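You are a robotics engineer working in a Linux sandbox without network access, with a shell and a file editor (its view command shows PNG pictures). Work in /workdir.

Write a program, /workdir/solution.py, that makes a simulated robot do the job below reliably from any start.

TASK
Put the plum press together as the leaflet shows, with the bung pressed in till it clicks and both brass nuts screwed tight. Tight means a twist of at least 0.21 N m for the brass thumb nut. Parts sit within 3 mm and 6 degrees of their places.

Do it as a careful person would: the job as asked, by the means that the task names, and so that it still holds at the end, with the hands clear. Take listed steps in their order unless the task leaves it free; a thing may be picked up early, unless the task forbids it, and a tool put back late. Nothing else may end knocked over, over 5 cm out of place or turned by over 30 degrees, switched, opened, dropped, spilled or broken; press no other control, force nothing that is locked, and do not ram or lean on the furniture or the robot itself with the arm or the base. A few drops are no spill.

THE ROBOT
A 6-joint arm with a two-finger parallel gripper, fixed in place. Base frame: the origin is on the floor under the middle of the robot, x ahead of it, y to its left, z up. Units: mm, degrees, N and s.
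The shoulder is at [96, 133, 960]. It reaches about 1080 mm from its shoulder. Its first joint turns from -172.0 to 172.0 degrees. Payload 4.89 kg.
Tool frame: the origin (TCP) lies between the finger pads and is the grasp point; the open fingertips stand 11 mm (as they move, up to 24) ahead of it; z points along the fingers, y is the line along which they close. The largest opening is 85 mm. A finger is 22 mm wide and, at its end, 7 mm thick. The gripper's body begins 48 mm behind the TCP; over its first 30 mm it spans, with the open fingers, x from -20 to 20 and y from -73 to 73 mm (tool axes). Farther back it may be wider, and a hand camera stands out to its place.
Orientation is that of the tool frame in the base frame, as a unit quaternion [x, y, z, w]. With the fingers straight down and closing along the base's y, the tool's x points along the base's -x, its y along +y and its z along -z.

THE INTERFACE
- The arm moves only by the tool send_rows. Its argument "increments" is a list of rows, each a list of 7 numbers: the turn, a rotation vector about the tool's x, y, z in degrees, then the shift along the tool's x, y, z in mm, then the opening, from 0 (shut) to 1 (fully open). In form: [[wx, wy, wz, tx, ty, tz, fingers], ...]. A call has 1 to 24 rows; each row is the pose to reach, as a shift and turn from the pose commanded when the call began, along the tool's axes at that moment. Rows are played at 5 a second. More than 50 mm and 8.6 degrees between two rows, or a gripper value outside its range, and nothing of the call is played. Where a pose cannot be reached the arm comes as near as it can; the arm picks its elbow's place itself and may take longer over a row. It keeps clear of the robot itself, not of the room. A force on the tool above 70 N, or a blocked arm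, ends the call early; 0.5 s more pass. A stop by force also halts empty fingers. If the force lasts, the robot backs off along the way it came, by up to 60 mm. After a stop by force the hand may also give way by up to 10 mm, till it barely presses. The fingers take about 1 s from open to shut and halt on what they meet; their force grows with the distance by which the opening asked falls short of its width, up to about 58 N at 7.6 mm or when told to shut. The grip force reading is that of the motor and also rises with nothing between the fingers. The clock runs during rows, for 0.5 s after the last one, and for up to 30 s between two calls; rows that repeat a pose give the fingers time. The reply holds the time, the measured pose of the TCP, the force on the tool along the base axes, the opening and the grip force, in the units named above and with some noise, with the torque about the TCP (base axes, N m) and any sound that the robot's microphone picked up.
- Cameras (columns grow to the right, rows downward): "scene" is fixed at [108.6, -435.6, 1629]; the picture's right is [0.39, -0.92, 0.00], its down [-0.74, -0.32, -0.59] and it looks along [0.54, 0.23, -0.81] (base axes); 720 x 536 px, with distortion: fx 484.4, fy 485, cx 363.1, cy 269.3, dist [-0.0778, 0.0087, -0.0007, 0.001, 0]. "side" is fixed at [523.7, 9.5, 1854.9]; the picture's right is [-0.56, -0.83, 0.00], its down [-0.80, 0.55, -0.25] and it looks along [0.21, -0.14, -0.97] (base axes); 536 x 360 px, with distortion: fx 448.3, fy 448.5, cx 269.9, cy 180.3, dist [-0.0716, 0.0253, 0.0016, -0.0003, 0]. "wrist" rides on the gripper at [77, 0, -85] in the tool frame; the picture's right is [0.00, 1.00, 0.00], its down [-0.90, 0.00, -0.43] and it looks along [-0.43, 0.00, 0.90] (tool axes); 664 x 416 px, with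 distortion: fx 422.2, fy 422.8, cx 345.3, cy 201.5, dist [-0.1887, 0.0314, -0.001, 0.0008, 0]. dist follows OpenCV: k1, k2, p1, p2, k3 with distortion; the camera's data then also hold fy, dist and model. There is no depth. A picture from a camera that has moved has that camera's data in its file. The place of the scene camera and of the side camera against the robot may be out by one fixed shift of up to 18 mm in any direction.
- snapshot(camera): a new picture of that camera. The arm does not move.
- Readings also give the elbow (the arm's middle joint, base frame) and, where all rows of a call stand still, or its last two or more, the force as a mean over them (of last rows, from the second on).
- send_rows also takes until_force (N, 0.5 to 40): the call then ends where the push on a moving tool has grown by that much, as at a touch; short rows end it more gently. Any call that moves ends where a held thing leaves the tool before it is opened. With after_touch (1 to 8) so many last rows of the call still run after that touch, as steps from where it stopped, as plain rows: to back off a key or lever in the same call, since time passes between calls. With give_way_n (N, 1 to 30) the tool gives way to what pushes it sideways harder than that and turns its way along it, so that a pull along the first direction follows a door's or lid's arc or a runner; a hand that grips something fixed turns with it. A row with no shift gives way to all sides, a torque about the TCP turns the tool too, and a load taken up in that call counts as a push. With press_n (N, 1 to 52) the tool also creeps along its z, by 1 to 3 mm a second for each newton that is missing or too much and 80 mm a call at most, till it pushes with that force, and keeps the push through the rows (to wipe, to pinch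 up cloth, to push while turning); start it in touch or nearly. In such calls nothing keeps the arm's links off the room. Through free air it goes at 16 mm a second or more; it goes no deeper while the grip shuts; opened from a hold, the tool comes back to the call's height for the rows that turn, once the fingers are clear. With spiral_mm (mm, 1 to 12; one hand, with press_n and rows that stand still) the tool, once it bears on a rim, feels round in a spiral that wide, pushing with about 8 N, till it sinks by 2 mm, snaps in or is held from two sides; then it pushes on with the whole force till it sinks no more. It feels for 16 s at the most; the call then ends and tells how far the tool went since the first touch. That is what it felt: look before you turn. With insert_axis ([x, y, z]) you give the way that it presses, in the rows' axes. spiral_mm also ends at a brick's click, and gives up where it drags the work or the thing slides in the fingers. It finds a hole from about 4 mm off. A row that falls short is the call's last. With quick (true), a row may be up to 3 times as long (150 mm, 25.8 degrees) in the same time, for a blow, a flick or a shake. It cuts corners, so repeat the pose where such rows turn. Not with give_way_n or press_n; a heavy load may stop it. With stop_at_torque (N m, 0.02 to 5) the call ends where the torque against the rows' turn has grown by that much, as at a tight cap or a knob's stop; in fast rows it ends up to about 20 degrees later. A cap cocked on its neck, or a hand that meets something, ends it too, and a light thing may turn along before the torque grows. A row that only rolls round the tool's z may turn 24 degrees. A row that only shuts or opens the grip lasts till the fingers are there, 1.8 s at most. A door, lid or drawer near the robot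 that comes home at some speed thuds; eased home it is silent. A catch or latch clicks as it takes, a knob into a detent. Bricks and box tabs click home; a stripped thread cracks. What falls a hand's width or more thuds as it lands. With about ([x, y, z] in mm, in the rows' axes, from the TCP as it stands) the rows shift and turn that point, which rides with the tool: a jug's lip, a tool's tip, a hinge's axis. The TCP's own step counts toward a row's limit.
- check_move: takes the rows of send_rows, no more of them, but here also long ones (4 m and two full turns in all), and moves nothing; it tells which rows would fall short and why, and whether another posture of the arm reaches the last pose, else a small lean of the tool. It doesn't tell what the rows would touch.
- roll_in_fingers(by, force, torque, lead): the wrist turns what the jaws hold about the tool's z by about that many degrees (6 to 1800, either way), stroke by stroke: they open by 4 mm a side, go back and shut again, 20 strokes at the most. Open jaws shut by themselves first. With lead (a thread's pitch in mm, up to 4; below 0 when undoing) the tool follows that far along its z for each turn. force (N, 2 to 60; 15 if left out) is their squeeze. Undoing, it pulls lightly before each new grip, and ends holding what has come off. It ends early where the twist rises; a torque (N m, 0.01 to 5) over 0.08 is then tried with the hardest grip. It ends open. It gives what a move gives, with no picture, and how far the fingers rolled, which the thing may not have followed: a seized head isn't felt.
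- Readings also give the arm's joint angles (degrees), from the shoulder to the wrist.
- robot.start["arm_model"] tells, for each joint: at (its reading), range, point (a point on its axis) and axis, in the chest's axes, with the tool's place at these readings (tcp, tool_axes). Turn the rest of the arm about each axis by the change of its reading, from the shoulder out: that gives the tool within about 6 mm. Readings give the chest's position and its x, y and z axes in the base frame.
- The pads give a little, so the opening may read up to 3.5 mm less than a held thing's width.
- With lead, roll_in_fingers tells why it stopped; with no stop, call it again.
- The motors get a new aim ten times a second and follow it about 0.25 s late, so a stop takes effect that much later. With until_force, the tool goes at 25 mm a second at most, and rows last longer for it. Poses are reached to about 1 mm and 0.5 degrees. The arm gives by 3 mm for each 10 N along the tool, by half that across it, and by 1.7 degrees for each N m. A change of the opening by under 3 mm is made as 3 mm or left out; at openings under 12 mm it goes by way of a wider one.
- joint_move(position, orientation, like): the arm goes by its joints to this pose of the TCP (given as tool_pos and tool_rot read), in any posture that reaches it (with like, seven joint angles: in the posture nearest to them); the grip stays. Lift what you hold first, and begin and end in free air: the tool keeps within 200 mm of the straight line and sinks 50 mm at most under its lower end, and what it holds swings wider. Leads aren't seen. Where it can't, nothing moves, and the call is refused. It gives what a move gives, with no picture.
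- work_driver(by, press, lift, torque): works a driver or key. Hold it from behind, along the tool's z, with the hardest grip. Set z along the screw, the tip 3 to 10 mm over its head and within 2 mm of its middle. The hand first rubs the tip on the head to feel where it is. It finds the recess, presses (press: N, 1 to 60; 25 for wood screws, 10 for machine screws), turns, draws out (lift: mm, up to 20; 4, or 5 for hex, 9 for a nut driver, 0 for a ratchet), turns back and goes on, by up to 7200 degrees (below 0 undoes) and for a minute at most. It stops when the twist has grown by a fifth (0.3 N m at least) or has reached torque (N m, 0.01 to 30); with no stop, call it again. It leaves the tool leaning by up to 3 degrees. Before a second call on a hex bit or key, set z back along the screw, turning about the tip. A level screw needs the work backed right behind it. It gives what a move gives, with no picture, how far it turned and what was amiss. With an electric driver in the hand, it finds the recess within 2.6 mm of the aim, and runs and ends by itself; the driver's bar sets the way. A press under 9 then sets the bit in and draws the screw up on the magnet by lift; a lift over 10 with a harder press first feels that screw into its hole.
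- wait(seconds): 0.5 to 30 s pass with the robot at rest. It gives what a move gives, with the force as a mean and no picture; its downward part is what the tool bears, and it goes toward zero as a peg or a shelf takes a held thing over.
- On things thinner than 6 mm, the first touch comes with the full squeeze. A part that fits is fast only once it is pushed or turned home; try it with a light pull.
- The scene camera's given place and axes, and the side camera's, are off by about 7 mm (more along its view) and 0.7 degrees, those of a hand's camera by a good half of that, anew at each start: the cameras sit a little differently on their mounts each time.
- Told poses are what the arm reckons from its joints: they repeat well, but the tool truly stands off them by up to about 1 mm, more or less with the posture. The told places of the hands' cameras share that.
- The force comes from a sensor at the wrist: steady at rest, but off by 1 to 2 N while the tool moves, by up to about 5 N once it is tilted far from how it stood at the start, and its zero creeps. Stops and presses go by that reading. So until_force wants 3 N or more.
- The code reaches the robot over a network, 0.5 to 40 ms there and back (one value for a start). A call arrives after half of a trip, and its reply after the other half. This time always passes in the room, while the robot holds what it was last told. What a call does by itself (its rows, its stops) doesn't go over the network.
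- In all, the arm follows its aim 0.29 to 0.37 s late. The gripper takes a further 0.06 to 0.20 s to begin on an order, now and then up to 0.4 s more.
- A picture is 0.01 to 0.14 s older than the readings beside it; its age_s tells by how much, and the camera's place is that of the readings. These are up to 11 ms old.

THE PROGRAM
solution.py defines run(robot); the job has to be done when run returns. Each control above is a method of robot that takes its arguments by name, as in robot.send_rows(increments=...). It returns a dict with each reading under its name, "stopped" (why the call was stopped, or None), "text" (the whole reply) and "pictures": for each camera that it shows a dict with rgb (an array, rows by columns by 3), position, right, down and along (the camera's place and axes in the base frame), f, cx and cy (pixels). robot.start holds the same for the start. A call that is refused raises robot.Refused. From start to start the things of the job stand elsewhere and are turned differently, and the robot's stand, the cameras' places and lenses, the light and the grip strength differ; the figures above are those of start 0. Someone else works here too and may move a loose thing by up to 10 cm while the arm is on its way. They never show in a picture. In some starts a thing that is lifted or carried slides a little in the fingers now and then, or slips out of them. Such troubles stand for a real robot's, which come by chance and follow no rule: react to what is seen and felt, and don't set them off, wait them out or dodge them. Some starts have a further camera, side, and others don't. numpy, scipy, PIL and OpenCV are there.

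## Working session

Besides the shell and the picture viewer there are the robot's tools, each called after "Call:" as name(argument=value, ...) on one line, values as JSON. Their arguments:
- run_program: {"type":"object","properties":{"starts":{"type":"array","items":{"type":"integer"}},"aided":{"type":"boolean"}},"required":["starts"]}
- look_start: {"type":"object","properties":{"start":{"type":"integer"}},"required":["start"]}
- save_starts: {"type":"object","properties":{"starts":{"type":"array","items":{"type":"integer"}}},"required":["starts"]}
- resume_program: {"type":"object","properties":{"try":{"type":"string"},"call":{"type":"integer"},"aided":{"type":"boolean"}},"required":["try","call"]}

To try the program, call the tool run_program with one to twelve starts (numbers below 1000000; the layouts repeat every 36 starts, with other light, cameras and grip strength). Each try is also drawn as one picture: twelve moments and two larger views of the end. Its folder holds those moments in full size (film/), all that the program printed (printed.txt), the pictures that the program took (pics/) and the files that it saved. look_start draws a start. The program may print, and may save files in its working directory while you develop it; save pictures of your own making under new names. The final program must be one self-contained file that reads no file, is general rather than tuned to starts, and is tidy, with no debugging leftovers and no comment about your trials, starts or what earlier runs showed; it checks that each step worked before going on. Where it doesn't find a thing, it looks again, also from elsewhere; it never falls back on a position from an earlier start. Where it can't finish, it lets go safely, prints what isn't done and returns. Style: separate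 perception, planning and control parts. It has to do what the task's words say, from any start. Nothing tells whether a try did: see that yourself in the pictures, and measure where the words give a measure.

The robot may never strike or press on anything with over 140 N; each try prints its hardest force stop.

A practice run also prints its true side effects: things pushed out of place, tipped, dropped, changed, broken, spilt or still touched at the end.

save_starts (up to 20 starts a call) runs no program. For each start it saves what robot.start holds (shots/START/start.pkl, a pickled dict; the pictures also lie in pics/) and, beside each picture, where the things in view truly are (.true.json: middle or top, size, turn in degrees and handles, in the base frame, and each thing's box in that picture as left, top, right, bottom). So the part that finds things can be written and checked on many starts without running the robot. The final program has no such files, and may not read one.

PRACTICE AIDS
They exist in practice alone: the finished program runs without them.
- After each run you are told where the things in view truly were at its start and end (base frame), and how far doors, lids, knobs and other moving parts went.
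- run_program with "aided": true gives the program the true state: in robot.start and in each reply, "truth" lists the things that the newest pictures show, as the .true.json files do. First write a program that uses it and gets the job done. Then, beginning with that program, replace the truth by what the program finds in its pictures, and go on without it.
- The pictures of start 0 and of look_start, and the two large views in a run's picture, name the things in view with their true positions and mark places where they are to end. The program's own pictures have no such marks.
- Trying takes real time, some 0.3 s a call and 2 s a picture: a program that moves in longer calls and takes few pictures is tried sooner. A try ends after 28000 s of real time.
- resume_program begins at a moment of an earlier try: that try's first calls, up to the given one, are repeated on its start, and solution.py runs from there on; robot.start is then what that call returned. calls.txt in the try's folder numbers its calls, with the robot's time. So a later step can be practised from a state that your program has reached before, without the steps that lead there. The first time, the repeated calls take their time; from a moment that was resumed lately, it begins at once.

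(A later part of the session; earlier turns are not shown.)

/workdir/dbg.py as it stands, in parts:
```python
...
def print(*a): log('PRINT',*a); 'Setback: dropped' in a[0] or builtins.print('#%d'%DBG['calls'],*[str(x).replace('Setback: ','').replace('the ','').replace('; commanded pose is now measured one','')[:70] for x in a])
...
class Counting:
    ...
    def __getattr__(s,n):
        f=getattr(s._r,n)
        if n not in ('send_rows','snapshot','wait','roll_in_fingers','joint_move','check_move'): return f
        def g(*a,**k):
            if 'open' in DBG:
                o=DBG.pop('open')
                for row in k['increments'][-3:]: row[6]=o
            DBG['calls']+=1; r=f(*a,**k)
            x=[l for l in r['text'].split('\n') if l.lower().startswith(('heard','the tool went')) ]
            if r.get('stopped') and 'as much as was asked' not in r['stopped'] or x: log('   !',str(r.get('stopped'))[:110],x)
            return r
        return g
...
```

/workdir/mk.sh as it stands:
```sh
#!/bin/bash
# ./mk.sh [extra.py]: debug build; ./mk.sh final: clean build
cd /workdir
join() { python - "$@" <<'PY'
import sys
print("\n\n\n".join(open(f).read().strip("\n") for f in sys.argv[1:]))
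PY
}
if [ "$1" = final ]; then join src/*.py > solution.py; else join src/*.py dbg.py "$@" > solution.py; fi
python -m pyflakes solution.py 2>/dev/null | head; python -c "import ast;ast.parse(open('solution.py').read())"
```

View /workdir/tmp/a.png

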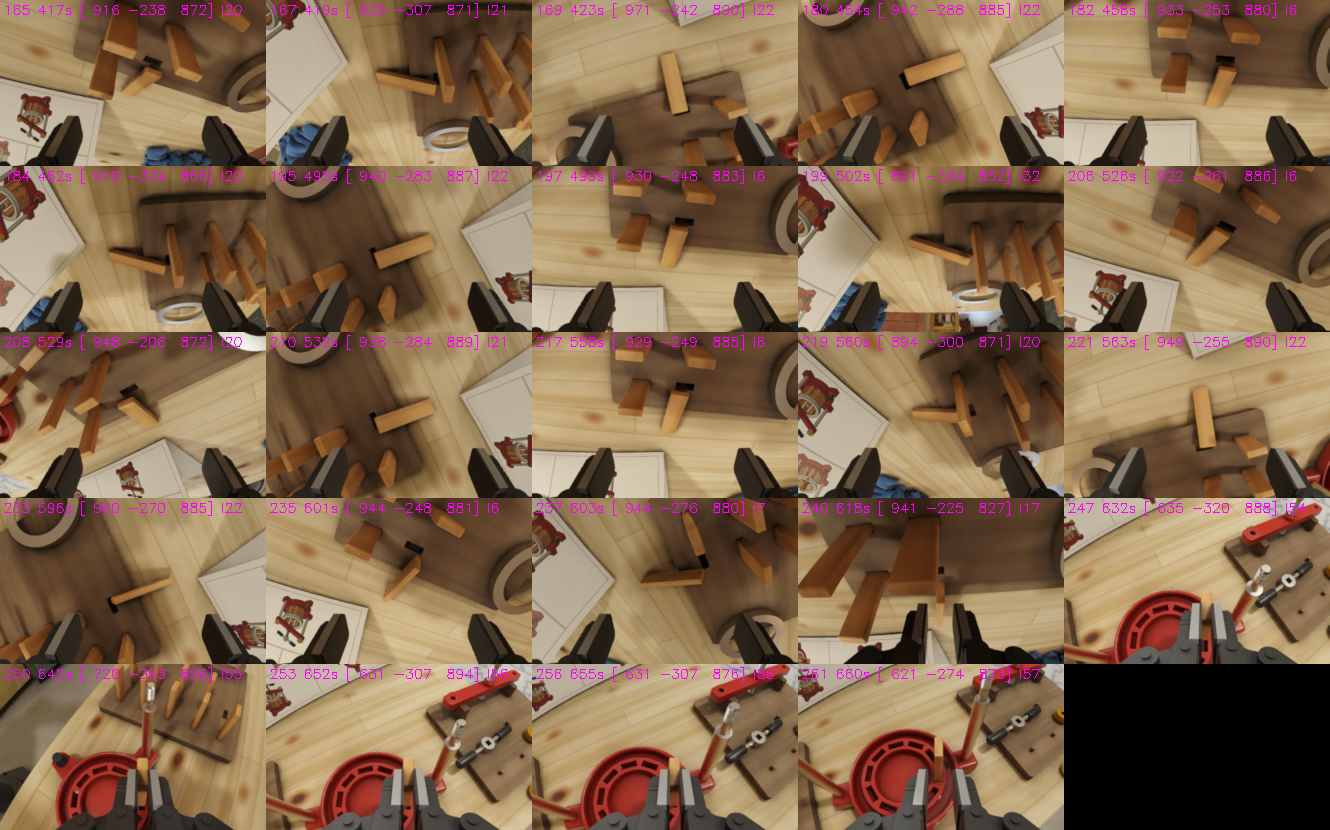

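View /workdir/tmp/b.png

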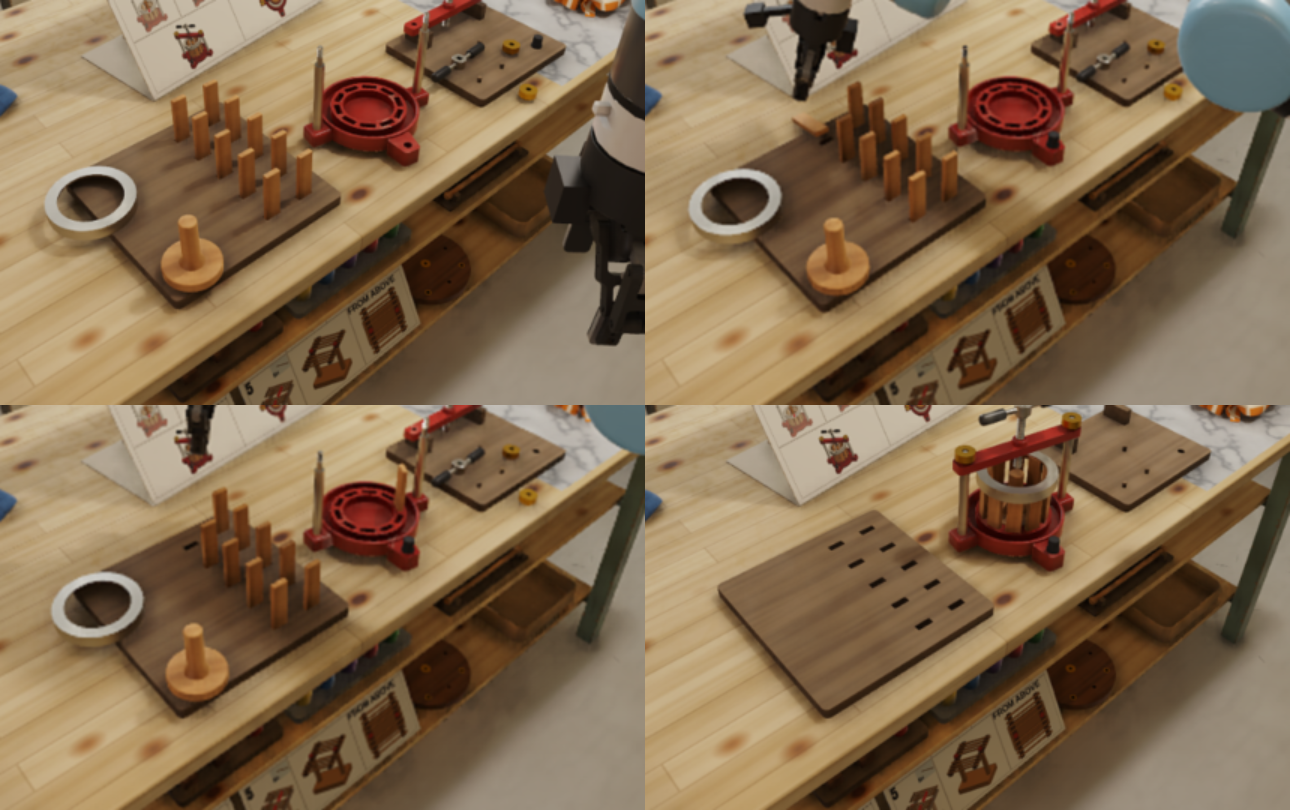

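```bash
cd /workdir; cp solution.py tmp/final_v2.py; cat src/60_grasps.py
```

```text
# ======================================================================
# Planning: how to take a part, and where to set it down to take it anew
# ======================================================================

HOVER = 40.0
REGRASP_COST = 2.5


@dataclass
class Grasps:
    """Tool poses in a part's frame, with the widths held and a cost for weakness."""
    tools: np.ndarray
    widths: np.ndarray
    costs: np.ndarray

    def __add__(self, other):
        return Grasps(*(np.concatenate([getattr(self, name), getattr(other, name)]) for name in vars(self)))

    def at(self, poses):
        return Grasps(np.concatenate([T @ self.tools for T in poses]),
                      np.tile(self.widths, len(poses)), np.tile(self.costs, len(poses)))


def pinches(centre, half_x, half_z, width, cost=0.0, angles=range(0, 360, 12)):
    """Grasps that close along y on a flat or a line of the part, coming from all round. Angle 0 is from above."""
    spread = np.linspace(-1, 1, 7)
    patch = np.array([(u * half_x, 0, v * half_z) for u in spread for v in spread])
    tools, holds = [], []
    for angle in angles:
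        hand = turn(EY, angle + 180)
        x, _, z = apply(inverse(hand), patch).T
        for aside, beyond in product((0, -5.5, 5.5), (4.5, 2, 0, -2, -4.5, -7, -10)):
            hold = np.mean(np.clip(np.minimum(12 - np.abs(x - aside), z.max() + beyond - z) / 4, 0, 1))
            tool = pose(centre) @ hand @ shift(aside, 0, z.max() + beyond - finger_reach(width))
            tools += [tool, tool @ turn(UP, 180)]
            holds += [hold - 0.01 * abs(aside)] * 2
    holds = np.array(holds) / max(holds)
    firm = holds > 0.15
    return Grasps(np.array(tools)[firm], np.full(firm.sum(), width), cost + 4 * (1 - holds[firm]) ** 2)


def corner_pinches(corner, width, cost):
    """Slanting grasps with the pads' corners at this point, for a part that lies with its -x side on the ground."""
    tools = np.array([pose(corner) @ turn(EY, angle + 180) @ shift(-11, 0, -finger_reach(width)) @ S
                      for angle in (42, 48, 54, 60, 66) for S in spins(180)])
    return Grasps(tools, np.full(len(tools), width), np.full(len(tools), cost))


@lru_cache(maxsize=None)
def grasps_of(kind):
    downward = range(-108, 109, 12)
    if kind is Stave:
        across = (-105, -90, -75, 75, 90, 105)
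        faces = pinches((0, 0, 76), 10, 7, 8.1, 0.0, range(-96, 97, 6)) + pinches((0, 0, 50), 10, 7, 8.1, 1.0, across)
        edges = (pinches((0, 0, 76), 3, 7, 22.0, 1.0, downward) + pinches((0, 0, 50), 3, 7, 22.0, 1.0, across)
                 + corner_pinches((-3, 0, 76), 22.0, 2.0).at(spins(180)))
        return (faces + edges.at([turn(UP, 90)])).at([np.eye(4), STAVE_FLIP])
    if kind is Bung:
        ends = pinches((0, 4.9, 0), 3, 3, 29.8, 1.0, range(0, 360, 30)).at([turn(EX, 90)])
        sides = pinches((0, 0, 12.5), 0, 6, 15.8, angles=range(-140, 141, 10))
        x, _, z = apply_each(np.linalg.inv(sides.tools), 1.6 * UP).T
        on_flange = (np.abs(x) < 13) & (z < finger_reach(15.8) + 2)
        sides.widths[on_flange] = 18.2
        sides.costs += on_flange + 2.5 * unit(apply_each(sides.tools, CAMERA_MOUNT[:3, 3]))[:, 2] ** 8
        return sides.at(spins(30, 180)) + ends
    if kind is Hoop:
        return pinches((0, 50.4, 12), 8, 4, 17.2, angles=range(-48, 49, 6)).at(spins(15))
    if kind is Piston:
        return (pinches((0, 0, 70), 0, 9, 22.0, angles=downward).at(spins(15, 180))
                + pinches((0, 0, 50), 0, 9, 22.0, 1.0, range(-72, 73, 12)).at(spins(30, 180)))
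    if kind is Yoke:
        tip = pinches((0, 0, 71.5), 3, 4.5, 7.8, angles=downward)
        lower = pinches((0, 0, 18), 0, 4, 22.8, 2.0, downward) + pinches((0, 0, 42), 0, 9, 11.4, 1.5, downward)
        return (tip + lower).at([turn(UP, 90)]) + tip
    if kind is Handle:
        hub = pinches((0, 0, 2), 0, 4.5, 23.9, angles=range(-48, 49, 12))
        crown = pinches((0, 0, 6.3), 0, 1.5, 23.9, 5.0, [0]).at([turn(UP, 90)])
        grip = pinches((48, 0, 0), 12, 0, 15.2, 1.5, (-20, 0, 20)).at(spins(180))
        faces = pinches((0, 0, 7), 4, 3, 15.6, 1.5, range(-36, 37, 12))
        return ((hub + crown).at([np.eye(4), turn(EX, 180)]) + faces.at([turn(EX, 90), turn(EX, -90)])
                + grip.at([turn(EX, roll) for roll in range(0, 360, 15)]))
    return pinches((0, 0, 2.5), 2.5, 4.5, 28.3, angles=range(0, 360, 15)).at(spins(30, 180))


def free_spots(scene, room, thing, R):
    """Each board's best point for the part turned by R, the better first: open, near to it and in easy reach."""
    shape, chosen = thing.kind.shape, {}
    footprint = thinned((apply(R, shape.sketch) - apply(R, shape.middle))[:, :2], 9.0)
    in_the_way = room.coarse.data[room.coarse.data[:, 2] > TABLE + BOARD_TOP + 2]
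    if shape.radius < 30:
        in_the_way = np.concatenate([in_the_way, [T[:3, 3] for T in scene.sockets(Stave) + scene.sockets(Bung)]])
    obstacles = cKDTree(thinned(in_the_way[:, :2], 4.0))
    for board in scene.all(Rack, Tray):
        half = board.kind.shape.triangles.max(axis=(0, 1))[:2] - np.abs(footprint @ board.pose[:2, :2]).max(axis=0) - 14
        spots = apply(board.pose, [(x, y, BOARD_TOP) for x, y in product(*(np.arange(-h, h + 1, 12) for h in half))])
        free = obstacles.query(spots[:, None, :2] + footprint, distance_upper_bound=70)[0].min(axis=1)
        merit = (np.minimum(free, 70) - 0.04 * np.linalg.norm(spots - thing.middle, axis=1)
                 - 0.3 * np.maximum(np.linalg.norm(spots - SHOULDER, axis=1) - 830, 0))
        if free.max() > 9:
            best = np.argmax(np.where(free > 9, merit, -np.inf))
            chosen[merit[best]] = spots[best]
    return [chosen[merit] for merit in sorted(chosen, reverse=True)]


def standing_on(shape, spot, R):
    """The pose in which the shape, turned by R, stands with its middle over the spot."""
    T = moved(R, spot - apply(R, shape.middle))
    return raised(T, spot[2] - apply(T, shape.feet)[:, 2].min())


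def rests_of(scene, room, thing):
    """Places for setting a part down: pairs of the pose in which it is let go and the one that it then takes."""
    kind, level = thing.kind, (np.eye(4),) * 2
    ways = {Bung: [(turn(EY, 94.5) @ S,) * 2 for S in spins(90)],
            Stave: [(turn(EX, 90) @ S,) * 2 for S in spins(90)],
            Yoke: [],
            Nut: [level, (turn(EY, 180),) * 2] + [(turn(EY, 90) @ S,) * 2 for S in spins(60)],
            Handle: [(turn(EX, roll),) * 2 for roll in range(0, 360, 90)]
            + [(turn(EX, roll + lean), turn(EX, roll)) for roll in (0, 180) for lean in (-44, 44)]}
    empty = [T for T in scene.sockets(kind)
             if kind is not Bung and room.coarse.query(apply(T, kind.shape.middle))[0] > 12]
    return ([(T @ L,) * 2 for T in empty for L in likenesses(kind)]
            + [tuple(standing_on(kind.shape, spot, S @ R) for R in way) for S in spins(30)
               for way in ways.get(kind, [level]) for spot in free_spots(scene, room, thing, S @ way[1])])


@dataclass
class Access:
    """How the open hand comes to a grasp or leaves it: its opening, and the direction away."""
    cost: float
    opening: float = 0.0
    away: np.ndarray = None


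def access(room, part, T, width):
    """The best way of the hand to the tool pose T round a part (its points in the tool frame)."""
    lift = (0, 10, 22, HOVER)
    if not all(room.leeway(raised(T, height), width) > 0.6 for height in lift):
        return Access(np.inf)
    best = Access(np.inf)
    for play, away in product((5.0, 2.5), (-T[:3, 2], UP)):
        opening, least = width + 2 * play, 4.0
        for distance in lift:
            own = box_distance(part - distance * away @ T[:3, :3], gripper_boxes(opening))
            least = min(least, room.leeway(moved(T, distance * away), opening), own + 2.5 if own > 0.4 else 0)
            if least < 0.6:
                break
        cost = 1.5 * (1 - least / 4) ** 2 + (0.5 if play < 5 else 0)
        if least >= 0.6 and cost < best.cost and reachable(moved(T, HOVER * away)):
            best = Access(cost, opening, away)
        if best.cost < 0.5:
            break
    return best


@dataclass
class Move:
    """Take a part by this grasp, and bring it to the target: one of the seats, or a rest on the way there."""
    grasp: np.ndarray
    width: float
    taking: Access
    target: np.ndarray
    leaving: Access
    outcome: np.ndarray
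    final: bool


def rough_costs(scene, T, grasps):
    """For each grasp of a part in this pose, the cost of the hand's pose, with no regard to obstacles."""
    tools = T @ grasps.tools
    lowest = (tools[:, 2, 3] + tools[:, 2, 2] * finger_reach(grasps.widths)
              - 11 * np.abs(tools[:, 2, 0]) - (grasps.widths / 2 + 9.7) * np.abs(tools[:, 2, 1]))
    possible = (lowest > scene.level(disc(T[:3, 3], 30, 30)).min() + 0.5) & (tools[:, 2, 2] < -0.3)
    costs = np.full(len(tools), np.inf, np.float32)
    costs[possible] = np.maximum(effort(tools[possible]), effort(raised(tools[possible], HOVER)))
    return costs


def aversion(tools, shunned):
    """For each tool pose, a cost for being like those that have failed."""
    apart = np.abs(tools - np.reshape(shunned, (-1, 1, 4, 4)))
    unlike = np.linalg.norm(apart[..., :3, 3], axis=2) / 8 + apart[..., :3, :3].max(axis=(2, 3)) / 0.4
    return 2 * np.exp(-unlike).sum(axis=0)


def cheapest_chain(costs, weakness, rest_count, direct):
    """The (grasp, station) pairs of the cheapest way from station 0 to a seat, by two rests at most.

    The stations are the part's pose, the rests as let go, the rests as they then lie, and the seats.
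    Unless direct is allowed, the way leads by a rest.
    """
    taking, (letting_go, lying, seating) = costs[:, 0], np.split(costs[:, 1:], [rest_count, 2 * rest_count], axis=1)
    to_seat = seating.min(axis=1) + 1.5 * weakness
    at_once = to_seat + (0 if direct else np.inf)
    ahead, levels = to_seat if rest_count else at_once, []
    for straight in (to_seat, at_once) if rest_count else ():
        from_rest = lying + (weakness + ahead)[:, None]
        by_rest = letting_go + from_rest.min(axis=0) + REGRASP_COST
        levels.append((straight, by_rest, from_rest))
        ahead = np.minimum(straight, by_rest.min(axis=1))
    grasp = int(np.argmin(taking + weakness + ahead))
    if not np.isfinite(taking[grasp] + ahead[grasp]):
        return None
    chain = [(grasp, 0)]
    for straight, by_rest, from_rest in reversed(levels):
        rest = int(np.argmin(by_rest[grasp]))
        if straight[grasp] <= by_rest[grasp, rest]:
            break
        chain += [(grasp, 1 + rest), (int(np.argmin(from_rest[:, rest])), 1 + rest_count + rest)]
        grasp = chain[-1][0]
    return chain + [(grasp, 1 + 2 * rest_count + int(np.argmin(seating[grasp])))]


def plan_move(scene, thing, shunned, direct, held=None):
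    """The first move of the best way to bring the thing to an open place, or None.

    shunned are tool poses that have failed. Unless direct is allowed, the part is first set down. held is the
    grasp and the width of a part that is in the hand already. Near rests are preferred, and far places, so that
    the ring of staves is closed from behind and little is carried over it.
    """
    kind, room = thing.kind, Room(scene, thing)
    rests = rests_of(scene, room, thing)
    seats = [T @ L for T in scene.open_places(kind) for L in likenesses(kind)]
    stations = [thing.pose] + [rest[0] for rest in rests] + [rest[1] for rest in rests] + seats
    grasps, first_seat = grasps_of(kind), 1 + 2 * len(rests)
    if held:
        grasps = grasps + Grasps(held[0][None], np.array([held[1]]), np.zeros(1))
    costs = np.column_stack([rough_costs(scene, T, grasps) for T in stations])
    middles = apply_each(np.array(stations), kind.shape.middle)
    distances = np.linalg.norm((middles - thing.middle)[:, :2], axis=1)
    used = sum(np.exp(-np.linalg.norm(middles - T[:3, 3], axis=1) / 50) for T in shunned)
    costs[:, 1:1 + len(rests)] += (0.008 * distances + used)[1:1 + len(rests)]
    costs[:, first_seat:] += 0.015 * (distances[first_seat:].max() - distances[first_seat:])
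    costs[:, 0] += aversion(thing.pose @ grasps.tools, shunned)
    checked = {}
    if held:
        costs[:-1, 0], costs[-1, 0] = np.inf, 0
        checked[len(costs) - 1, 0] = Access(0.0)
    while chain := cheapest_chain(costs, grasps.costs, len(rests), direct):
        for grasp, station in chain:
            if (grasp, station) not in checked:
                tool, width = grasps.tools[grasp], grasps.widths[grasp]
                part = apply(inverse(tool), kind.shape.cloud)
                checked[grasp, station] = access(room, part, stations[station] @ tool, width)
                costs[grasp, station] += checked[grasp, station].cost
                break
        else:
            (grasp, station), final = chain[1], len(chain) == 2
            return Move(grasps.tools[grasp], grasps.widths[grasp], checked[chain[0]], stations[station],
                        checked[chain[1]], stations[station if final else station + len(rests)], final)
    return None


def plan_clearing(scene, thing):
    """For a stave that has fallen among those that stand: the one most in the hand's way and its move, or None."""
    standing = [stave for stave in scene.all(Stave) if stave.fitted and thing.kind is Stave]
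    cleared = Scene(other for other in scene.things if other not in standing)
    if standing and (wanted := plan_move(cleared, thing, (), False)):
        to_hand, boxes = inverse(thing.pose @ wanted.grasp), gripper_boxes(wanted.taking.opening)
        for stave in sorted(standing, key=lambda stave: box_distance(apply(to_hand @ stave.pose, STAVE.sketch), boxes)):
            if move := plan_move(scene, stave, (), False):
                return stave, move
    return None


def drag_ways(scene, room, thing):
    """Level shifts that take a part out into the open, the best first. They end among the boards, on the table."""
    points = apply(thing.pose, thing.kind.shape.sketch)
    walls = room.fine.data[room.fine.data[:, 2] > points[:, 2].min() + 2]
    solid, plan = cKDTree(walls), cKDTree(thinned(walls[:, :2], 3.0))
    corners = np.concatenate([other.marks[:, :2] for other in scene.all(Pan, Rack, Tray)])
    safe = cv2.convexHull(corners.astype(np.float32))

    def rubbing(way):
        return np.mean(solid.query(points + way, distance_upper_bound=2)[0] < 2)

    def merit(way):
        length = np.linalg.norm(way)
        space = min(plan.query(points[:, :2] + way[:2])[0].min(), 60)
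        inside = cv2.pointPolygonTest(safe, tuple(map(float, (thing.middle + way)[:2])), True)
        return (space - 0.2 * length + 3 * min(inside, 0)
                - 600 * max(rubbing(way * share / length) for share in steps(0, length, 4)))

    return sorted((length * heading(yaw) for yaw in range(0, 360, 15) for length in (25, 45, 70)), key=merit)[::-1]


def fingertip_poses(room, thing, shunned=()):
    """Poses in which the shut fingers' lowest edge lies on the part: the easiest and nearest to its middle first."""
    cloud = apply(thing.pose, thing.kind.shape.cloud)
    spots = np.vstack([thing.middle[:2], thinned(cloud[:, :2], 10.0)])
    spots = spots[cKDTree(cloud[:, :2]).query(spots)[0] < 3]
    spots = spots[np.argsort(np.linalg.norm(spots - thing.middle[:2], axis=1))[:24]]
    tops = np.array([(*spot, cloud[np.linalg.norm(cloud[:, :2] - spot, axis=1) < 6, 2].max()) for spot in spots])
    tip = at_height(rectangle(22, 14), finger_reach(0))
    poses = []
    for z in [-UP] + [heading(yaw) * slope - UP for yaw in range(0, 360, 45) for slope in (0.3, 0.7)]:
        for roll in range(-150, 151, 30):
            R = rolled(thing.middle, z, roll)[:3, :3]
            lowest = np.average(tip @ R.T, axis=0, weights=np.exp(-(tip @ R[2] - (tip @ R[2]).min())))
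            poses += [pose(top - lowest, R) for top in tops]
    poses, offsets = np.array(poses), np.linalg.norm(spots - thing.middle[:2], axis=1)
    costs = np.resize(offsets / 8, len(poses)) + effort(poses) + aversion(poses, shunned)
    return (T for T in poses[np.argsort(costs)[:np.isfinite(costs).sum()]]
            if all(room.leeway(raised(T, height), 0) > 2 for height in (0, 15, HOVER)))


def plan_drag(scene, thing, shunned):
    """For a part that cannot be grasped: a pose of the shut hand on it and a shift to slide it by, or None."""
    room = Room(scene, thing)
    for way, T in product(drag_ways(scene, room, thing)[:6], islice(fingertip_poses(room, thing, shunned), 20)):
        path = leg(T, moved(T, way), 8.0) + [moved(T, way + HOVER * UP)]
        if all(reachable(P) and room.leeway(P, 0) > 2 for P in path):
            return T, way
    return None


def plan_push(scene, thing):
    """The pose of the shut hand on top of a part, for pressing it down."""
    for T in fingertip_poses(Room(scene, thing), thing):
        return T
    raise Setback(f"the {thing.kind.name}'s top is out of reach")


@dataclass
class Stroke:
    """How the hand turns a nut: round this point of its axis, in this attitude, by span degrees at a time."""
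    home: np.ndarray
    attitude: np.ndarray
    span: float
    fast_step: float

    def tool(self, height, angle):
        """The tool's pose for the nut this high over its home, at this clockwise angle from the stroke's middle."""
        return raised(pose(self.home), height - 2.5) @ turn(UP, -angle) @ self.attitude @ shift(z=-finger_reach(28))

    def angle_of(self, T):
        return wrap(bearing(self.attitude[:3, 1]) - bearing(T[:3, 1]))

    def turned(self, T, angle):
        return pose(self.home) @ turn(UP, -angle) @ pose(-self.home) @ T


def plan_stroke(home):
    """The hand points straight down if it reaches so far; else it leans back, and turns in shorter strokes."""
    for roll, lean, span, fast_step in ((-7.5, 0, 285, 22), (0, 7, 130, 8), (0, 13, 90, 8)):
        attitude = pose(rotation=(rolled(home, -UP, roll) @ turn(EY, -lean))[:3, :3])
        stroke = Stroke(home, attitude, span, fast_step)
        if all(reachable(stroke.tool(NUT_PROUD + 25, side * span / 2)) for side in (-1, 1)):
            return stroke
    raise Setback("a nut is out of reach")
```

```bash
cd /workdir; cat mkres.py; cat dbg.py; for s in 783692 307849 115804 165110; do echo $s; awk '$1>=55 && $1<=112' runs/035_start$s/calls.txt | tr '\n' ';' | sed 's/ s / /g; s/send_rows/R/g; s/snapshot/S/g'; echo; done
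```

```text
"""python mkres.py RUN START CALL [code]: debug build that goes on from a snapshot call of a run"""
import sys,pickle,os
run,start,call=map(int,sys.argv[1:4]); code=sys.argv[4] if len(sys.argv)>4 else 'pass'
from rv import Run
tone=Run(run,start).tone
m=[x for x in pickle.load(open(f'runs/{run:03d}_start{start}/meta.pkl','rb'))['meta'] if x['call']==call][0]
open('tmp/res.py','w').write(f'''
RATE=0
def _run(robot):
    K={{k.name:k for k in (Pan,Rack,Tray,Leaflet)+STEPS}}
    scene=Scene(); arm=Arm(robot); arm.mount=np.array({m['mount'].tolist()}); DBG['calls']={call}; arm.table_tone=np.array({list(map(float,tone))})
    scene.things=[Thing(K[k],np.array(T),f) for k,T,f in {[(k,T.tolist(),bool(f)) for k,T,f in m['things']]}]
    surveyor=Surveyor(Pilot(arm,scene)); builder=Builder(Porter(surveyor)); DBG['rng']=np.random.default_rng(SALT)
    hold={m['hold'] and (m['hold'][0],m['hold'][1].tolist(),m['hold'][2])}
    if hold: builder.pilot.hold=Hold(scene.things[hold[0]],np.array(hold[1]),hold[2]); arm.opening=0; builder.doubted=builder.pilot.hold.thing
    {code}
    try: builder.assemble()
    except (Setback,DeadEnd) as e: print('Stopped: %s'%e)
    builder.withdraw()
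''')
os.system('./mk.sh tmp/res.py')

import pickle, time, traceback, builtins
np.set_printoptions(precision=1,suppress=True,linewidth=200)
DBG=dict(meta=[],arm=None,scenes=[],scene=None,calls=0,pilot=None)
LOG=open('log.txt','w')
import resource
def now(): return '%6.1f #%d'%(DBG['arm'].reply['t'],DBG['calls']) if DBG['arm'] else ''
def rss(): return 'MB%d'%(resource.getrusage(0).ru_maxrss//1024)
def log(*a): builtins.print(now(),*a,file=LOG,flush=True)
def print(*a): log('PRINT',*a); 'Setback: dropped' in a[0] or builtins.print('#%d'%DBG['calls'],*[str(x).replace('Setback: ','').replace('the ','').replace('; commanded pose is now measured one','')[:70] for x in a])
def desc(f): return '(%.2f n%d %s y%.0f t%.0f)'%(f.score,f.count,' '.join('%.1f'%x for x in f.pose[:3,3]),yaw_of(f.pose),tilt_of(f.pose)) if f.pose is not None else 'none'
def wrapm(owner,name,after,before=None):
    old=getattr(owner,name) if not isinstance(owner,dict) else owner[name]
    def new(*a,**k):
        if before: before(*a,**k)
        t0=time.process_time(); r=old(*a,**k)
        if after: after(r,time.process_time()-t0,*a,**k)
        return r
    if isinstance(owner,dict): owner[name]=new
    else: setattr(owner,name,new)
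G=globals()
class Counting:
    def __init__(s,robot): s._r=robot
    def __getattr__(s,n):
        f=getattr(s._r,n)
        if n not in ('send_rows','snapshot','wait','roll_in_fingers','joint_move','check_move'): return f
        def g(*a,**k):
            if 'open' in DBG:
                o=DBG.pop('open')
                for row in k['increments'][-3:]: row[6]=o
            DBG['calls']+=1; r=f(*a,**k)
            x=[l for l in r['text'].split('\n') if l.lower().startswith(('heard','the tool went')) ]
            if r.get('stopped') and 'as much as was asked' not in r['stopped'] or x: log('   !',str(r.get('stopped'))[:110],x)
            return r
        return g
wrapm(Arm,'__init__',lambda r,dt,s,robot:(DBG.update(arm=s),setattr(s,'robot',Counting(robot))))
wrapm(Pilot,'__init__',lambda r,dt,s,arm,scene:DBG.update(pilot=s,scene=scene))
def snap_scene(): return [(t.kind.name,t.pose.copy(),t.fitted) for t in DBG['scene'].things]
def _look(v,dt,s):
    h=DBG['pilot'].hold
    v.index=DBG['calls']; DBG['meta'].append(dict(truth=s.reply.get('truth'),call=DBG['calls'],tool=v.tool,width=s.width,mount=s.mount,t=s.reply['t'],told=v.told,things=snap_scene(),hold=h and (DBG['scene'].things.index(h.thing),h.pose,h.width)))
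wrapm(Arm,'look',_look)
def idx(views): return ','.join(str(getattr(v,'index','f')) for v in views)
def _cand(r,dt,s,kind,views,*a,**k):
    out=r[:1]
    for f in r[1:]:
        if len(out)<3 and all(gap(f.pose,g.pose)[0]>8 or angle_between(f.pose[:3,2],g.pose[:3,2])>15 for g in out): out.append(f)
    log('cand',kind.name,'v',idx(views),*map(desc,out),'%.1fs'%dt,rss())
wrapm(Scene,'candidates',_cand)
wrapm(Scene,'loaded_board',lambda r,dt,s,kind,views:log('board',kind.name,desc(r)))
wrapm(Scene,'check',lambda r,dt,s,t,views,*a,**k:log('check',t.kind.name,'v',idx(views[-3:]),'%.2f n%d'%(r.score,r.count),untwist(pose(-t.middle)@r.pose@inverse(t.pose)@pose(t.middle))))
wrapm(Scene,'check_pan',lambda r,dt,s,views,*a,**k:log('  pan v',idx(views[-3:]),'%.2f n%d'%(r.score,r.count),(r.pose-s.pan.pose)[:2,3],'%.1f'%wrap(yaw_of(r.pose)-yaw_of(s.pan.pose))))
wrapm(G,'calibrate',lambda r,dt,*a:log('calib',desc(r[0]),untwist(inverse(CAMERA_MOUNT)@r[1])))
def _held(r,dt,kind,in_tool,width,view,*a):
    P=shift(z=finger_reach(width)-8); log('  held',kind.name,'v',view.index,'%.2f n%d'%(r.score,r.count),untwist(inverse(P)@r.pose@inverse(in_tool)@P),'w%.1f'%width)
wrapm(G,'held_pose',_held)
def lean(T): return round(angle_between(T[:3,2],-UP))
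wrapm(G,"plan_drag",lambda r,dt,sc,t,*a:log("DRAG",t.kind.name,np.round(t.middle),r and (np.round(r[1]),lean(r[0])),"%.0fs"%dt))
def _plan(m,dt,scene,t,*a,**k):
    if m is None: return log('PLAN',t.kind.name,'none %.0fs'%dt)
    A,B=t.pose@m.grasp,m.target@m.grasp
    log('PLAN',t.kind.name,np.round(t.middle),'t%.0f'%tilt_of(t.pose),'final' if m.final else 'rest',np.round(apply(m.target,t.kind.shape.middle)),'w%.0f'%m.width,'lean %d/%d'%(lean(A),lean(B)),'acc %.1f/%.1f'%(m.taking.cost,m.leaving.cost),'%.0fs'%dt,rss())
wrapm(G,'plan_move',_plan)
def _feel(r,dt,s,goal,*a,**k):
    if r: log('  touch',(s.pose-goal)[:3,3],'F',s.force)
wrapm(Arm,'feel',_feel)
wrapm(Arm,'press',lambda r,dt,s,force,*a,**k:log('  press',force,k or '',s.pose[:3,3],'F',s.force,'w',s.width))
wrapm(Arm,'grip',lambda r,dt,s,o:o==0 and log('  grip w',s.width,'F',s.force))
def _confirm(r,dt,s,kind,guess,*a):
    T=[t for m in DBG['meta'][-3:] for t in (m['truth'] or []) if kind.name==t['name'].split()[-1]]
    known=[t.middle for t in s.scene.all(kind) if t is not r]
    T=[t for t in T if all(np.linalg.norm(np.array(t['centre'])-k)>10 for k in known)]
    p=r.middle if r else apply(guess,kind.shape.middle); t=min(T,key=lambda t:np.linalg.norm(t['centre']-p),default=None); d=np.linalg.norm(t['centre']-p) if t else 999
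    if DBG['meta'][-1]['truth'] is not None:
        log('CONFIRM',kind.name,bool(r),'d%.0f'%d,t and (t['centre'],t['tilt']),'PHANTOM' if r and d>7 else 'MISSED' if not r and d<60 else '')
wrapm(Surveyor,'confirm',_confirm)
def _move(s,*w,**k):
    try: return _move0(s,*w,**k)
    except Setback as e:
        if 'short' in str(e): log('  SHORT',untwist(inverse(s.pose)@w[-1]),w[-1][:3,3],lean(w[-1]),posture(w[-1]),s.reply['text'][:300].replace('\n',' | '))
        raise
_move0=Arm.move; Arm.move=_move
wrapm(Builder,'tighten',lambda r,dt,s,st,zero:log('  tighten',st.span,r,'z %.1f'%s.arm.pose[2,3],'zero',zero,'Q',DBG.pop('Q',None)),lambda s,st,zero:DBG.update(Q=[]))
wrapm(Arm,'play',lambda r,dt,s,*a,**k:'Q' in DBG and DBG['Q'].append(s.twist))
_run=run
def run(robot):
    try: _run(robot)
    except Exception: log(traceback.format_exc()); builtins.print(traceback.format_exc()[-600:])
    finally: pickle.dump(dict(meta=DBG['meta'],things=snap_scene(),tone=DBG['arm'].table_tone),open('meta.pkl','wb'))
    builtins.print('END',now(),'CPU %.0f'%time.process_time(),rss(),'fitted',sum(t.fitted for t in DBG['scene'].things))
INJECT=dict(bung=.25,stave=.13,hoop=.3,piston=.3,yoke=.3,nut=.2,handle=.3)
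RATE=0
def _travel(s,goal,opening=None):
    if 'rng' not in DBG: DBG['rng']=np.random.default_rng(int(s.arm.robot.start['pictures']['scene']['rgb'].sum())%100000+SALT)
    rng=DBG['rng']
    if s.hold and gap(s.arm.aim,goal)[0]>60 and DBG.get('drops',0)<6 and rng.random()<RATE*INJECT[s.hold.thing.kind.name]:
        arm=s.arm; way=s.room().route(arm.aim,goal,arm.width,apply(s.hold.pose,s.hold.thing.kind.shape.sketch))
        if way:
            DBG['drops']=DBG.get('drops',0)+1
            poses=[T for A,B in zip((arm.aim,*way),way) for T in leg(A,B)+[B]]; poses+=[poses[-1]]*3
            k=int(rng.integers(0,len(poses)-2)); poses=poses[:k+3]
            if len(poses)>24: arm.play_all(poses[:-24]); poses=poses[-24:]
            DBG['open']=(arm.width+9)/85; arm.play(poses); arm.grip(0)
            print('DROP',s.hold.thing.kind.name,np.round(apply(poses[-3]@s.hold.pose,s.hold.thing.kind.shape.middle)),'r%.0f'%np.linalg.norm((poses[-3]@s.hold.pose-s.scene.pan.pose)[:2,3]))
            raise Setback('dropped')
    return _travel0(s,goal,opening)
_travel0=Pilot.travel; Pilot.travel=_travel
SALT=2
783692
55 175.9 R;56 175.9 S;57 178.9 R;58 178.9 S;59 195.1 R;60 195.1 S;61 199.0 R;62 199.1 S;63 202.4 R;64 202.4 S;65 208.7 R;66 210.6 R;67 210.6 S;68 211.6 R;69 214.4 R;70 215.9 R;71 218.2 R;72 221.7 R;73 221.8 S;74 222.8 R;75 224.9 R;76 225.0 S;77 226.1 R;78 227.5 R;79 228.6 R;80 230.0 R;81 231.9 R;82 233.9 R;83 233.9 S;84 237.2 R;85 237.3 S;86 240.6 R;87 240.6 S;88 245.9 R;89 251.5 R;90 254.1 R;91 254.1 S;92 255.0 R;93 257.9 R;94 259.4 R;95 261.7 R;96 267.2 R;97 268.1 R;98 268.1 S;99 269.2 R;100 270.9 R;101 271.0 S;102 272.1 R;103 273.7 R;104 275.4 R;105 277.0 R;106 278.1 R;107 279.6 R;108 281.1 R;109 282.0 R;110 283.3 R;111 285.2 R;112 288.1 R;
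307849
55 161.6 R;56 161.6 S;57 164.9 R;58 164.9 S;59 170.1 R;60 170.1 S;61 174.0 R;62 174.0 S;63 177.3 R;64 177.3 S;65 179.7 R;66 179.7 S;67 183.0 R;68 183.0 S;69 186.3 R;70 186.3 S;71 188.4 R;72 188.4 S;73 192.3 R;74 192.3 S;75 196.2 R;76 196.2 S;77 207.4 R;78 207.4 S;79 211.3 R;80 211.3 S;81 214.6 R;82 214.6 S;83 219.8 R;84 219.8 S;85 223.1 R;86 223.1 S;87 226.5 R;88 226.5 S;89 229.0 R;90 229.0 S;91 240.0 R;92 240.0 S;93 242.9 R;94 242.9 S;95 246.1 R;96 246.1 S;97 248.2 R;98 248.2 S;99 257.9 R;100 257.9 S;101 261.4 R;102 261.4 S;103 264.6 R;104 264.7 S;105 266.1 R;106 266.1 S;107 272.8 R;108 272.8 S;109 276.7 R;110 276.7 S;111 280.0 R;112 280.0 S;
115804
55 164.5 R;56 164.5 S;57 168.4 R;58 168.4 S;59 171.7 R;60 171.8 S;61 184.4 R;62 184.5 S;63 190.0 R;64 191.3 R;65 191.3 S;66 194.2 R;67 194.2 S;68 199.6 R;69 204.2 R;70 207.4 R;71 209.0 R;72 211.1 R;73 212.1 R;74 212.9 R;75 215.1 R;76 216.3 R;77 216.4 S;78 221.5 R;79 221.6 S;80 227.1 R;81 231.4 R;82 231.4 S;83 242.8 R;84 248.1 R;85 248.1 S;86 249.0 R;87 251.7 R;88 252.9 R;89 255.1 R;90 257.7 R;91 257.7 S;92 258.8 R;93 260.8 R;94 260.9 S;95 261.9 R;96 263.4 R;97 264.6 R;98 266.1 R;99 268.0 R;100 269.1 R;101 269.1 S;102 272.0 R;103 272.0 S;104 274.9 R;105 274.9 S;106 279.3 R;107 283.4 R;108 283.4 S;109 284.3 R;110 287.2 R;111 288.6 R;112 290.8 R;
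165110
55 174.1 R;56 174.1 S;57 177.4 R;58 177.5 S;59 190.3 R;60 190.3 S;61 194.2 R;62 194.2 S;63 197.5 R;64 197.6 S;65 201.2 R;66 204.1 R;67 204.1 S;68 205.0 R;69 207.9 R;70 209.3 R;71 211.6 R;72 214.9 R;73 214.9 S;74 216.1 R;75 217.7 R;76 217.8 S;77 218.9 R;78 220.3 R;79 221.9 R;80 223.6 R;81 224.7 R;82 225.7 R;83 227.2 R;84 228.0 R;85 229.4 R;86 230.4 R;87 233.2 R;88 234.9 R;89 236.5 R;90 238.7 R;91 239.7 R;92 239.7 S;93 242.2 R;94 246.6 R;95 246.6 S;96 247.5 R;97 250.4 R;98 251.8 R;99 254.1 R;100 259.1 R;101 259.1 S;102 260.2 R;103 261.6 R;104 261.6 S;105 262.8 R;106 265.1 R;107 266.2 R;108 267.7 R;109 267.7 S;110 273.3 R;111 273.3 S;112 274.2 R;
```

```bash
cd /workdir; cat > solution.py <<'E'
def run(robot):
    print(robot.start.get("stopped")); print(robot.start["text"][:700])
E
awk '$1>=112 && $1<=190' runs/035_start307849/calls.txt | tr '\n' ';' | sed 's/ s / /g; s/send_rows/R/g; s/snapshot/S/g'
```

```text
112 280.0 S;113 286.0 R;114 287.2 R;115 287.2 S;116 288.1 R;117 291.0 R;118 292.4 R;119 294.7 R;120 297.8 R;121 297.8 S;122 298.8 R;123 300.9 R;124 300.9 S;125 302.0 R;126 303.4 R;127 304.6 R;128 306.0 R;129 307.6 R;130 309.6 R;131 309.6 S;132 312.5 R;133 312.5 S;134 315.4 R;135 315.4 S;136 324.6 R;137 328.5 R;138 328.5 S;139 329.4 R;140 332.0 R;141 333.7 R;142 335.9 R;143 341.1 R;144 341.1 S;145 342.3 R;146 343.9 R;147 343.9 S;148 345.1 R;149 346.6 R;150 348.3 R;151 349.9 R;152 350.9 R;153 352.6 R;154 354.1 R;155 354.9 R;156 356.2 R;157 358.5 R;158 361.4 R;159 363.0 R;160 364.1 R;161 365.3 R;162 365.3 S;163 367.8 R;164 372.2 R;165 372.2 S;166 373.1 R;167 375.8 R;168 377.2 R;169 379.4 R;170 384.2 R;171 384.2 S;172 385.4 R;173 386.8 R;174 386.9 S;175 388.1 R;176 390.1 R;177 391.0 R;178 392.2 R;179 393.6 R;180 393.6 S;181 399.0 R;182 399.0 S;183 399.9 R;184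 402.8 R;185 404.2 R;186 406.4 R;187 412.1 R;188 412.9 R;189 412.9 S;190 414.1 R;
```

Call:
resume_program(try="035_start165110", call=90)

```text
start 165110: the program ran to its end; ended at 239 s after 0 calls; force stops 1, the hardest at 81 N; side effects: press bung is still touched; picture: runs/036_start165110/film.png
truly, at the start (base frame, mm): plum press pan middle [606.0, -229.0, 823.0], turned -139.0 degrees; press stave middle [752.0, -20.0, 786.0], turned -137.0 degrees; press stave middle [712.0, -57.0, 786.0], turned -137.0 degrees; press stave middle [786.0, -56.0, 786.0], turned -137.0 degrees; press stave middle [746.0, -94.0, 786.0], turned -137.0 degrees; press stave middle [820.0, -93.0, 786.0], turned -137.0 degrees; press stave middle [780.0, -130.0, 786.0], turned -137.0 degrees; press stave middle [855.0, -129.0, 786.0], turned -137.0 degrees; press stave middle [815.0, -167.0, 786.0], turned -137.0 degrees; press stave middle [889.0, -166.0, 786.0], turned -137.0 degrees; press stave middle [849.0, -203.0, 786.0], turned -137.0 degrees; press hoop middle [977.0, -76.0, 764.0], turned 144.0 degrees; press piston middle [838.0, 88.0, 797.0], turned -124.0 degrees; press yoke middle [474.0, -502.0, 812.0], turned -135.0 degrees; press handle middle [677.0, -372.0, 748.0], turned -127.0 degrees; brass thumb nut middle [404.0, -333.0, 764.0], turned -140.0 degrees
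truly, at the end (base frame, mm): plum press pan middle [606.0, -229.0, 823.0], turned -139.0 degrees; press stave middle [752.0, -20.0, 786.0], turned -137.0 degrees; press stave middle [712.0, -57.0, 786.0], turned -137.0 degrees; press stave middle [786.0, -56.0, 786.0], turned -137.0 degrees; press stave middle [746.0, -94.0, 786.0], turned -137.0 degrees; press stave middle [820.0, -93.0, 786.0], turned -137.0 degrees; press stave middle [780.0, -130.0, 786.0], turned -137.0 degrees; press stave middle [855.0, -129.0, 786.0], turned -137.0 degrees; press stave middle [815.0, -167.0, 786.0], turned -137.0 degrees; press stave middle [889.0, -166.0, 786.0], turned -137.0 degrees; press stave middle [849.0, -203.0, 786.0], turned -137.0 degrees; press hoop middle [977.0, -76.0, 764.0], turned 144.0 degrees; press piston middle [838.0, 88.0, 797.0], turned -124.0 degrees; press yoke middle [474.0, -502.0, 812.0], turned -135.0 degrees; press handle middle [677.0, -372.0, 748.0], turned -127.0 degrees; brass thumb nut middle [311.0, -370.0, 748.0], turned -69.0 degrees
stopped in row 5: the force on the tool passed its limit at 81 N (the readings are from after the stop); the commanded pose is now the measured one
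t: 238.7
tool_pos: [554.0, -169.5, 811.6]
tool_rot: [0.29, 0.957, 0.002, 0.0]
force: [-2.1, 0.4, 2.9]
mean force: [-4.81, 4.11, 36.85]
torque: [0.0, 0.0, 0.01]
gripper_width: 0.0
gripper_force: 46.5
joint angles: [-33.9, 21.4, 0.0, 119.0, 140.3, 89.8, -0.2]
elbow: [193.1, -81.0, 1355.9]
joints allow a turn about the tool's z of: [170.0, -170.0]
chest position: [0.1, -0.2, 959.9]
chest axes: [[1.0, 0.0, 0.0001], [0.0, 1.0, 0.0], [-0.0001, 0.0, 1.0]]
heard: snap
stops so far: 1, the hardest at 81 N
stopped in row 5: the force on the tool passed its limit at 81 N (the readings are from after the stop); the commanded pose is now the measured one
```

```bash
cd /workdir; cat > solution.py <<'E'
def run(robot):
    print([l for l in robot.start["text"].split("\n") if l.startswith(("heard","stop","tool_pos"))])
E
for s in 783692 115804; do echo $s; awk '$1>=100 && $1<=150' runs/035_start$s/calls.txt | tr '\n' ';' | sed 's/ s / /g; s/send_rows/R/g; s/snapshot/S/g'; echo; done
```

```text
783692
100 270.9 R;101 271.0 S;102 272.1 R;103 273.7 R;104 275.4 R;105 277.0 R;106 278.1 R;107 279.6 R;108 281.1 R;109 282.0 R;110 283.3 R;111 285.2 R;112 288.1 R;113 289.8 R;114 290.9 R;115 292.0 R;116 292.0 S;117 294.5 R;118 298.7 R;119 298.8 S;120 299.7 R;121 302.4 R;122 303.6 R;123 306.1 R;124 311.7 R;125 311.7 S;126 312.8 R;127 314.3 R;128 314.4 S;129 315.5 R;130 317.9 R;131 319.2 R;132 320.6 R;133 320.7 S;134 326.8 R;135 326.9 S;136 327.8 R;137 330.4 R;138 332.1 R;139 334.6 R;140 339.0 R;141 339.1 S;142 340.3 R;143 344.1 R;144 344.2 S;145 345.3 R;146 347.4 R;147 348.2 R;148 349.3 R;149 350.8 R;150 350.8 S;
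115804
100 269.1 R;101 269.1 S;102 272.0 R;103 272.0 S;104 274.9 R;105 274.9 S;106 279.3 R;107 283.4 R;108 283.4 S;109 284.3 R;110 287.2 R;111 288.6 R;112 290.8 R;113 295.1 R;114 295.2 S;115 296.2 R;116 297.9 R;117 297.9 S;118 299.0 R;119 300.4 R;120 302.1 R;121 303.7 R;122 304.7 R;123 306.4 R;124 307.8 R;125 308.6 R;126 310.0 R;127 311.4 R;128 314.2 R;129 315.8 R;130 317.4 R;131 319.3 R;132 320.5 R;133 320.5 S;134 322.9 R;135 327.1 R;136 327.2 S;137 328.0 R;138 330.9 R;139 332.3 R;140 334.6 R;141 339.3 R;142 339.3 S;143 340.4 R;144 341.8 R;145 341.9 S;146 343.1 R;147 345.4 R;148 346.6 R;149 348.0 R;150 348.1 S;
```

Call:
resume_program(try="035_start307849", call=160)

```text
start 307849: the program ran to its end; ended at 364 s after 0 calls; force stops 1, the hardest at 70 N; side effects: press bung is still touched; picture: runs/037_start307849/film.png
truly, at the start (base frame, mm): plum press pan middle [613.0, -219.0, 823.0], turned -138.0 degrees; press stave middle [750.0, -28.0, 786.0], turned -135.0 degrees; press stave middle [711.0, -67.0, 786.0], turned -135.0 degrees; press stave middle [785.0, -63.0, 786.0], turned -135.0 degrees; press stave middle [746.0, -102.0, 786.0], turned -135.0 degrees; press stave middle [820.0, -99.0, 786.0], turned -135.0 degrees; press stave middle [781.0, -138.0, 786.0], turned -135.0 degrees; press stave middle [856.0, -134.0, 786.0], turned -135.0 degrees; press stave middle [817.0, -173.0, 786.0], turned -135.0 degrees; press stave middle [891.0, -169.0, 786.0], turned -135.0 degrees; press stave middle [852.0, -208.0, 786.0], turned -135.0 degrees; press hoop middle [962.0, -55.0, 764.0], turned 138.0 degrees; press piston middle [832.0, 89.0, 797.0], turned -48.0 degrees; press yoke middle [474.0, -502.0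, 812.0], turned -135.0 degrees; press handle middle [497.0, -398.0, 764.0], turned -131.0 degrees; brass thumb nut middle [349.0, -342.0, 748.0], turned 151.0 degrees
truly, at the end (base frame, mm): plum press pan middle [613.0, -219.0, 823.0], turned -138.0 degrees; press stave middle [750.0, -28.0, 786.0], turned -135.0 degrees; press stave middle [711.0, -67.0, 786.0], turned -135.0 degrees; press stave middle [785.0, -63.0, 786.0], turned -135.0 degrees; press stave middle [746.0, -102.0, 786.0], turned -135.0 degrees; press stave middle [820.0, -99.0, 786.0], turned -135.0 degrees; press stave middle [781.0, -138.0, 786.0], turned -135.0 degrees; press stave middle [856.0, -134.0, 786.0], turned -135.0 degrees; press stave middle [817.0, -173.0, 786.0], turned -135.0 degrees; press stave middle [891.0, -169.0, 786.0], turned -135.0 degrees; press stave middle [852.0, -208.0, 786.0], turned -135.0 degrees; press hoop middle [962.0, -55.0, 764.0], turned 138.0 degrees; press piston middle [832.0, 89.0, 797.0], turned -48.0 degrees; press yoke middle [474.0, -502.0, 812.0], turned -135.0 degrees; press handle middle [497.0, -398.0, 764.0], turned -131.0 degrees; brass thumb nut middle [349.0, -342.0, 748.0], turned 151.0 degrees
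['tool_pos: [559.0, -159.8, 811.6]', 'heard: snap', 'stops so far: 1, the hardest at 70 N', 'stopped in row 3: the force on the tool passed its limit at 70 N (the readings are from after the stop); the commanded pose is now the measured one']
```

```bash
cd /workdir; ./mk.sh final; cmp solution.py runs/035_start165110/solution.py && cmp solution.py tmp/final_v2.py && echo identical; wc -l solution.py; ls runs | tail -4
```

```text
identical
2388 solution.py
035_start679064
035_start783692
036_start165110
037_start307849
```

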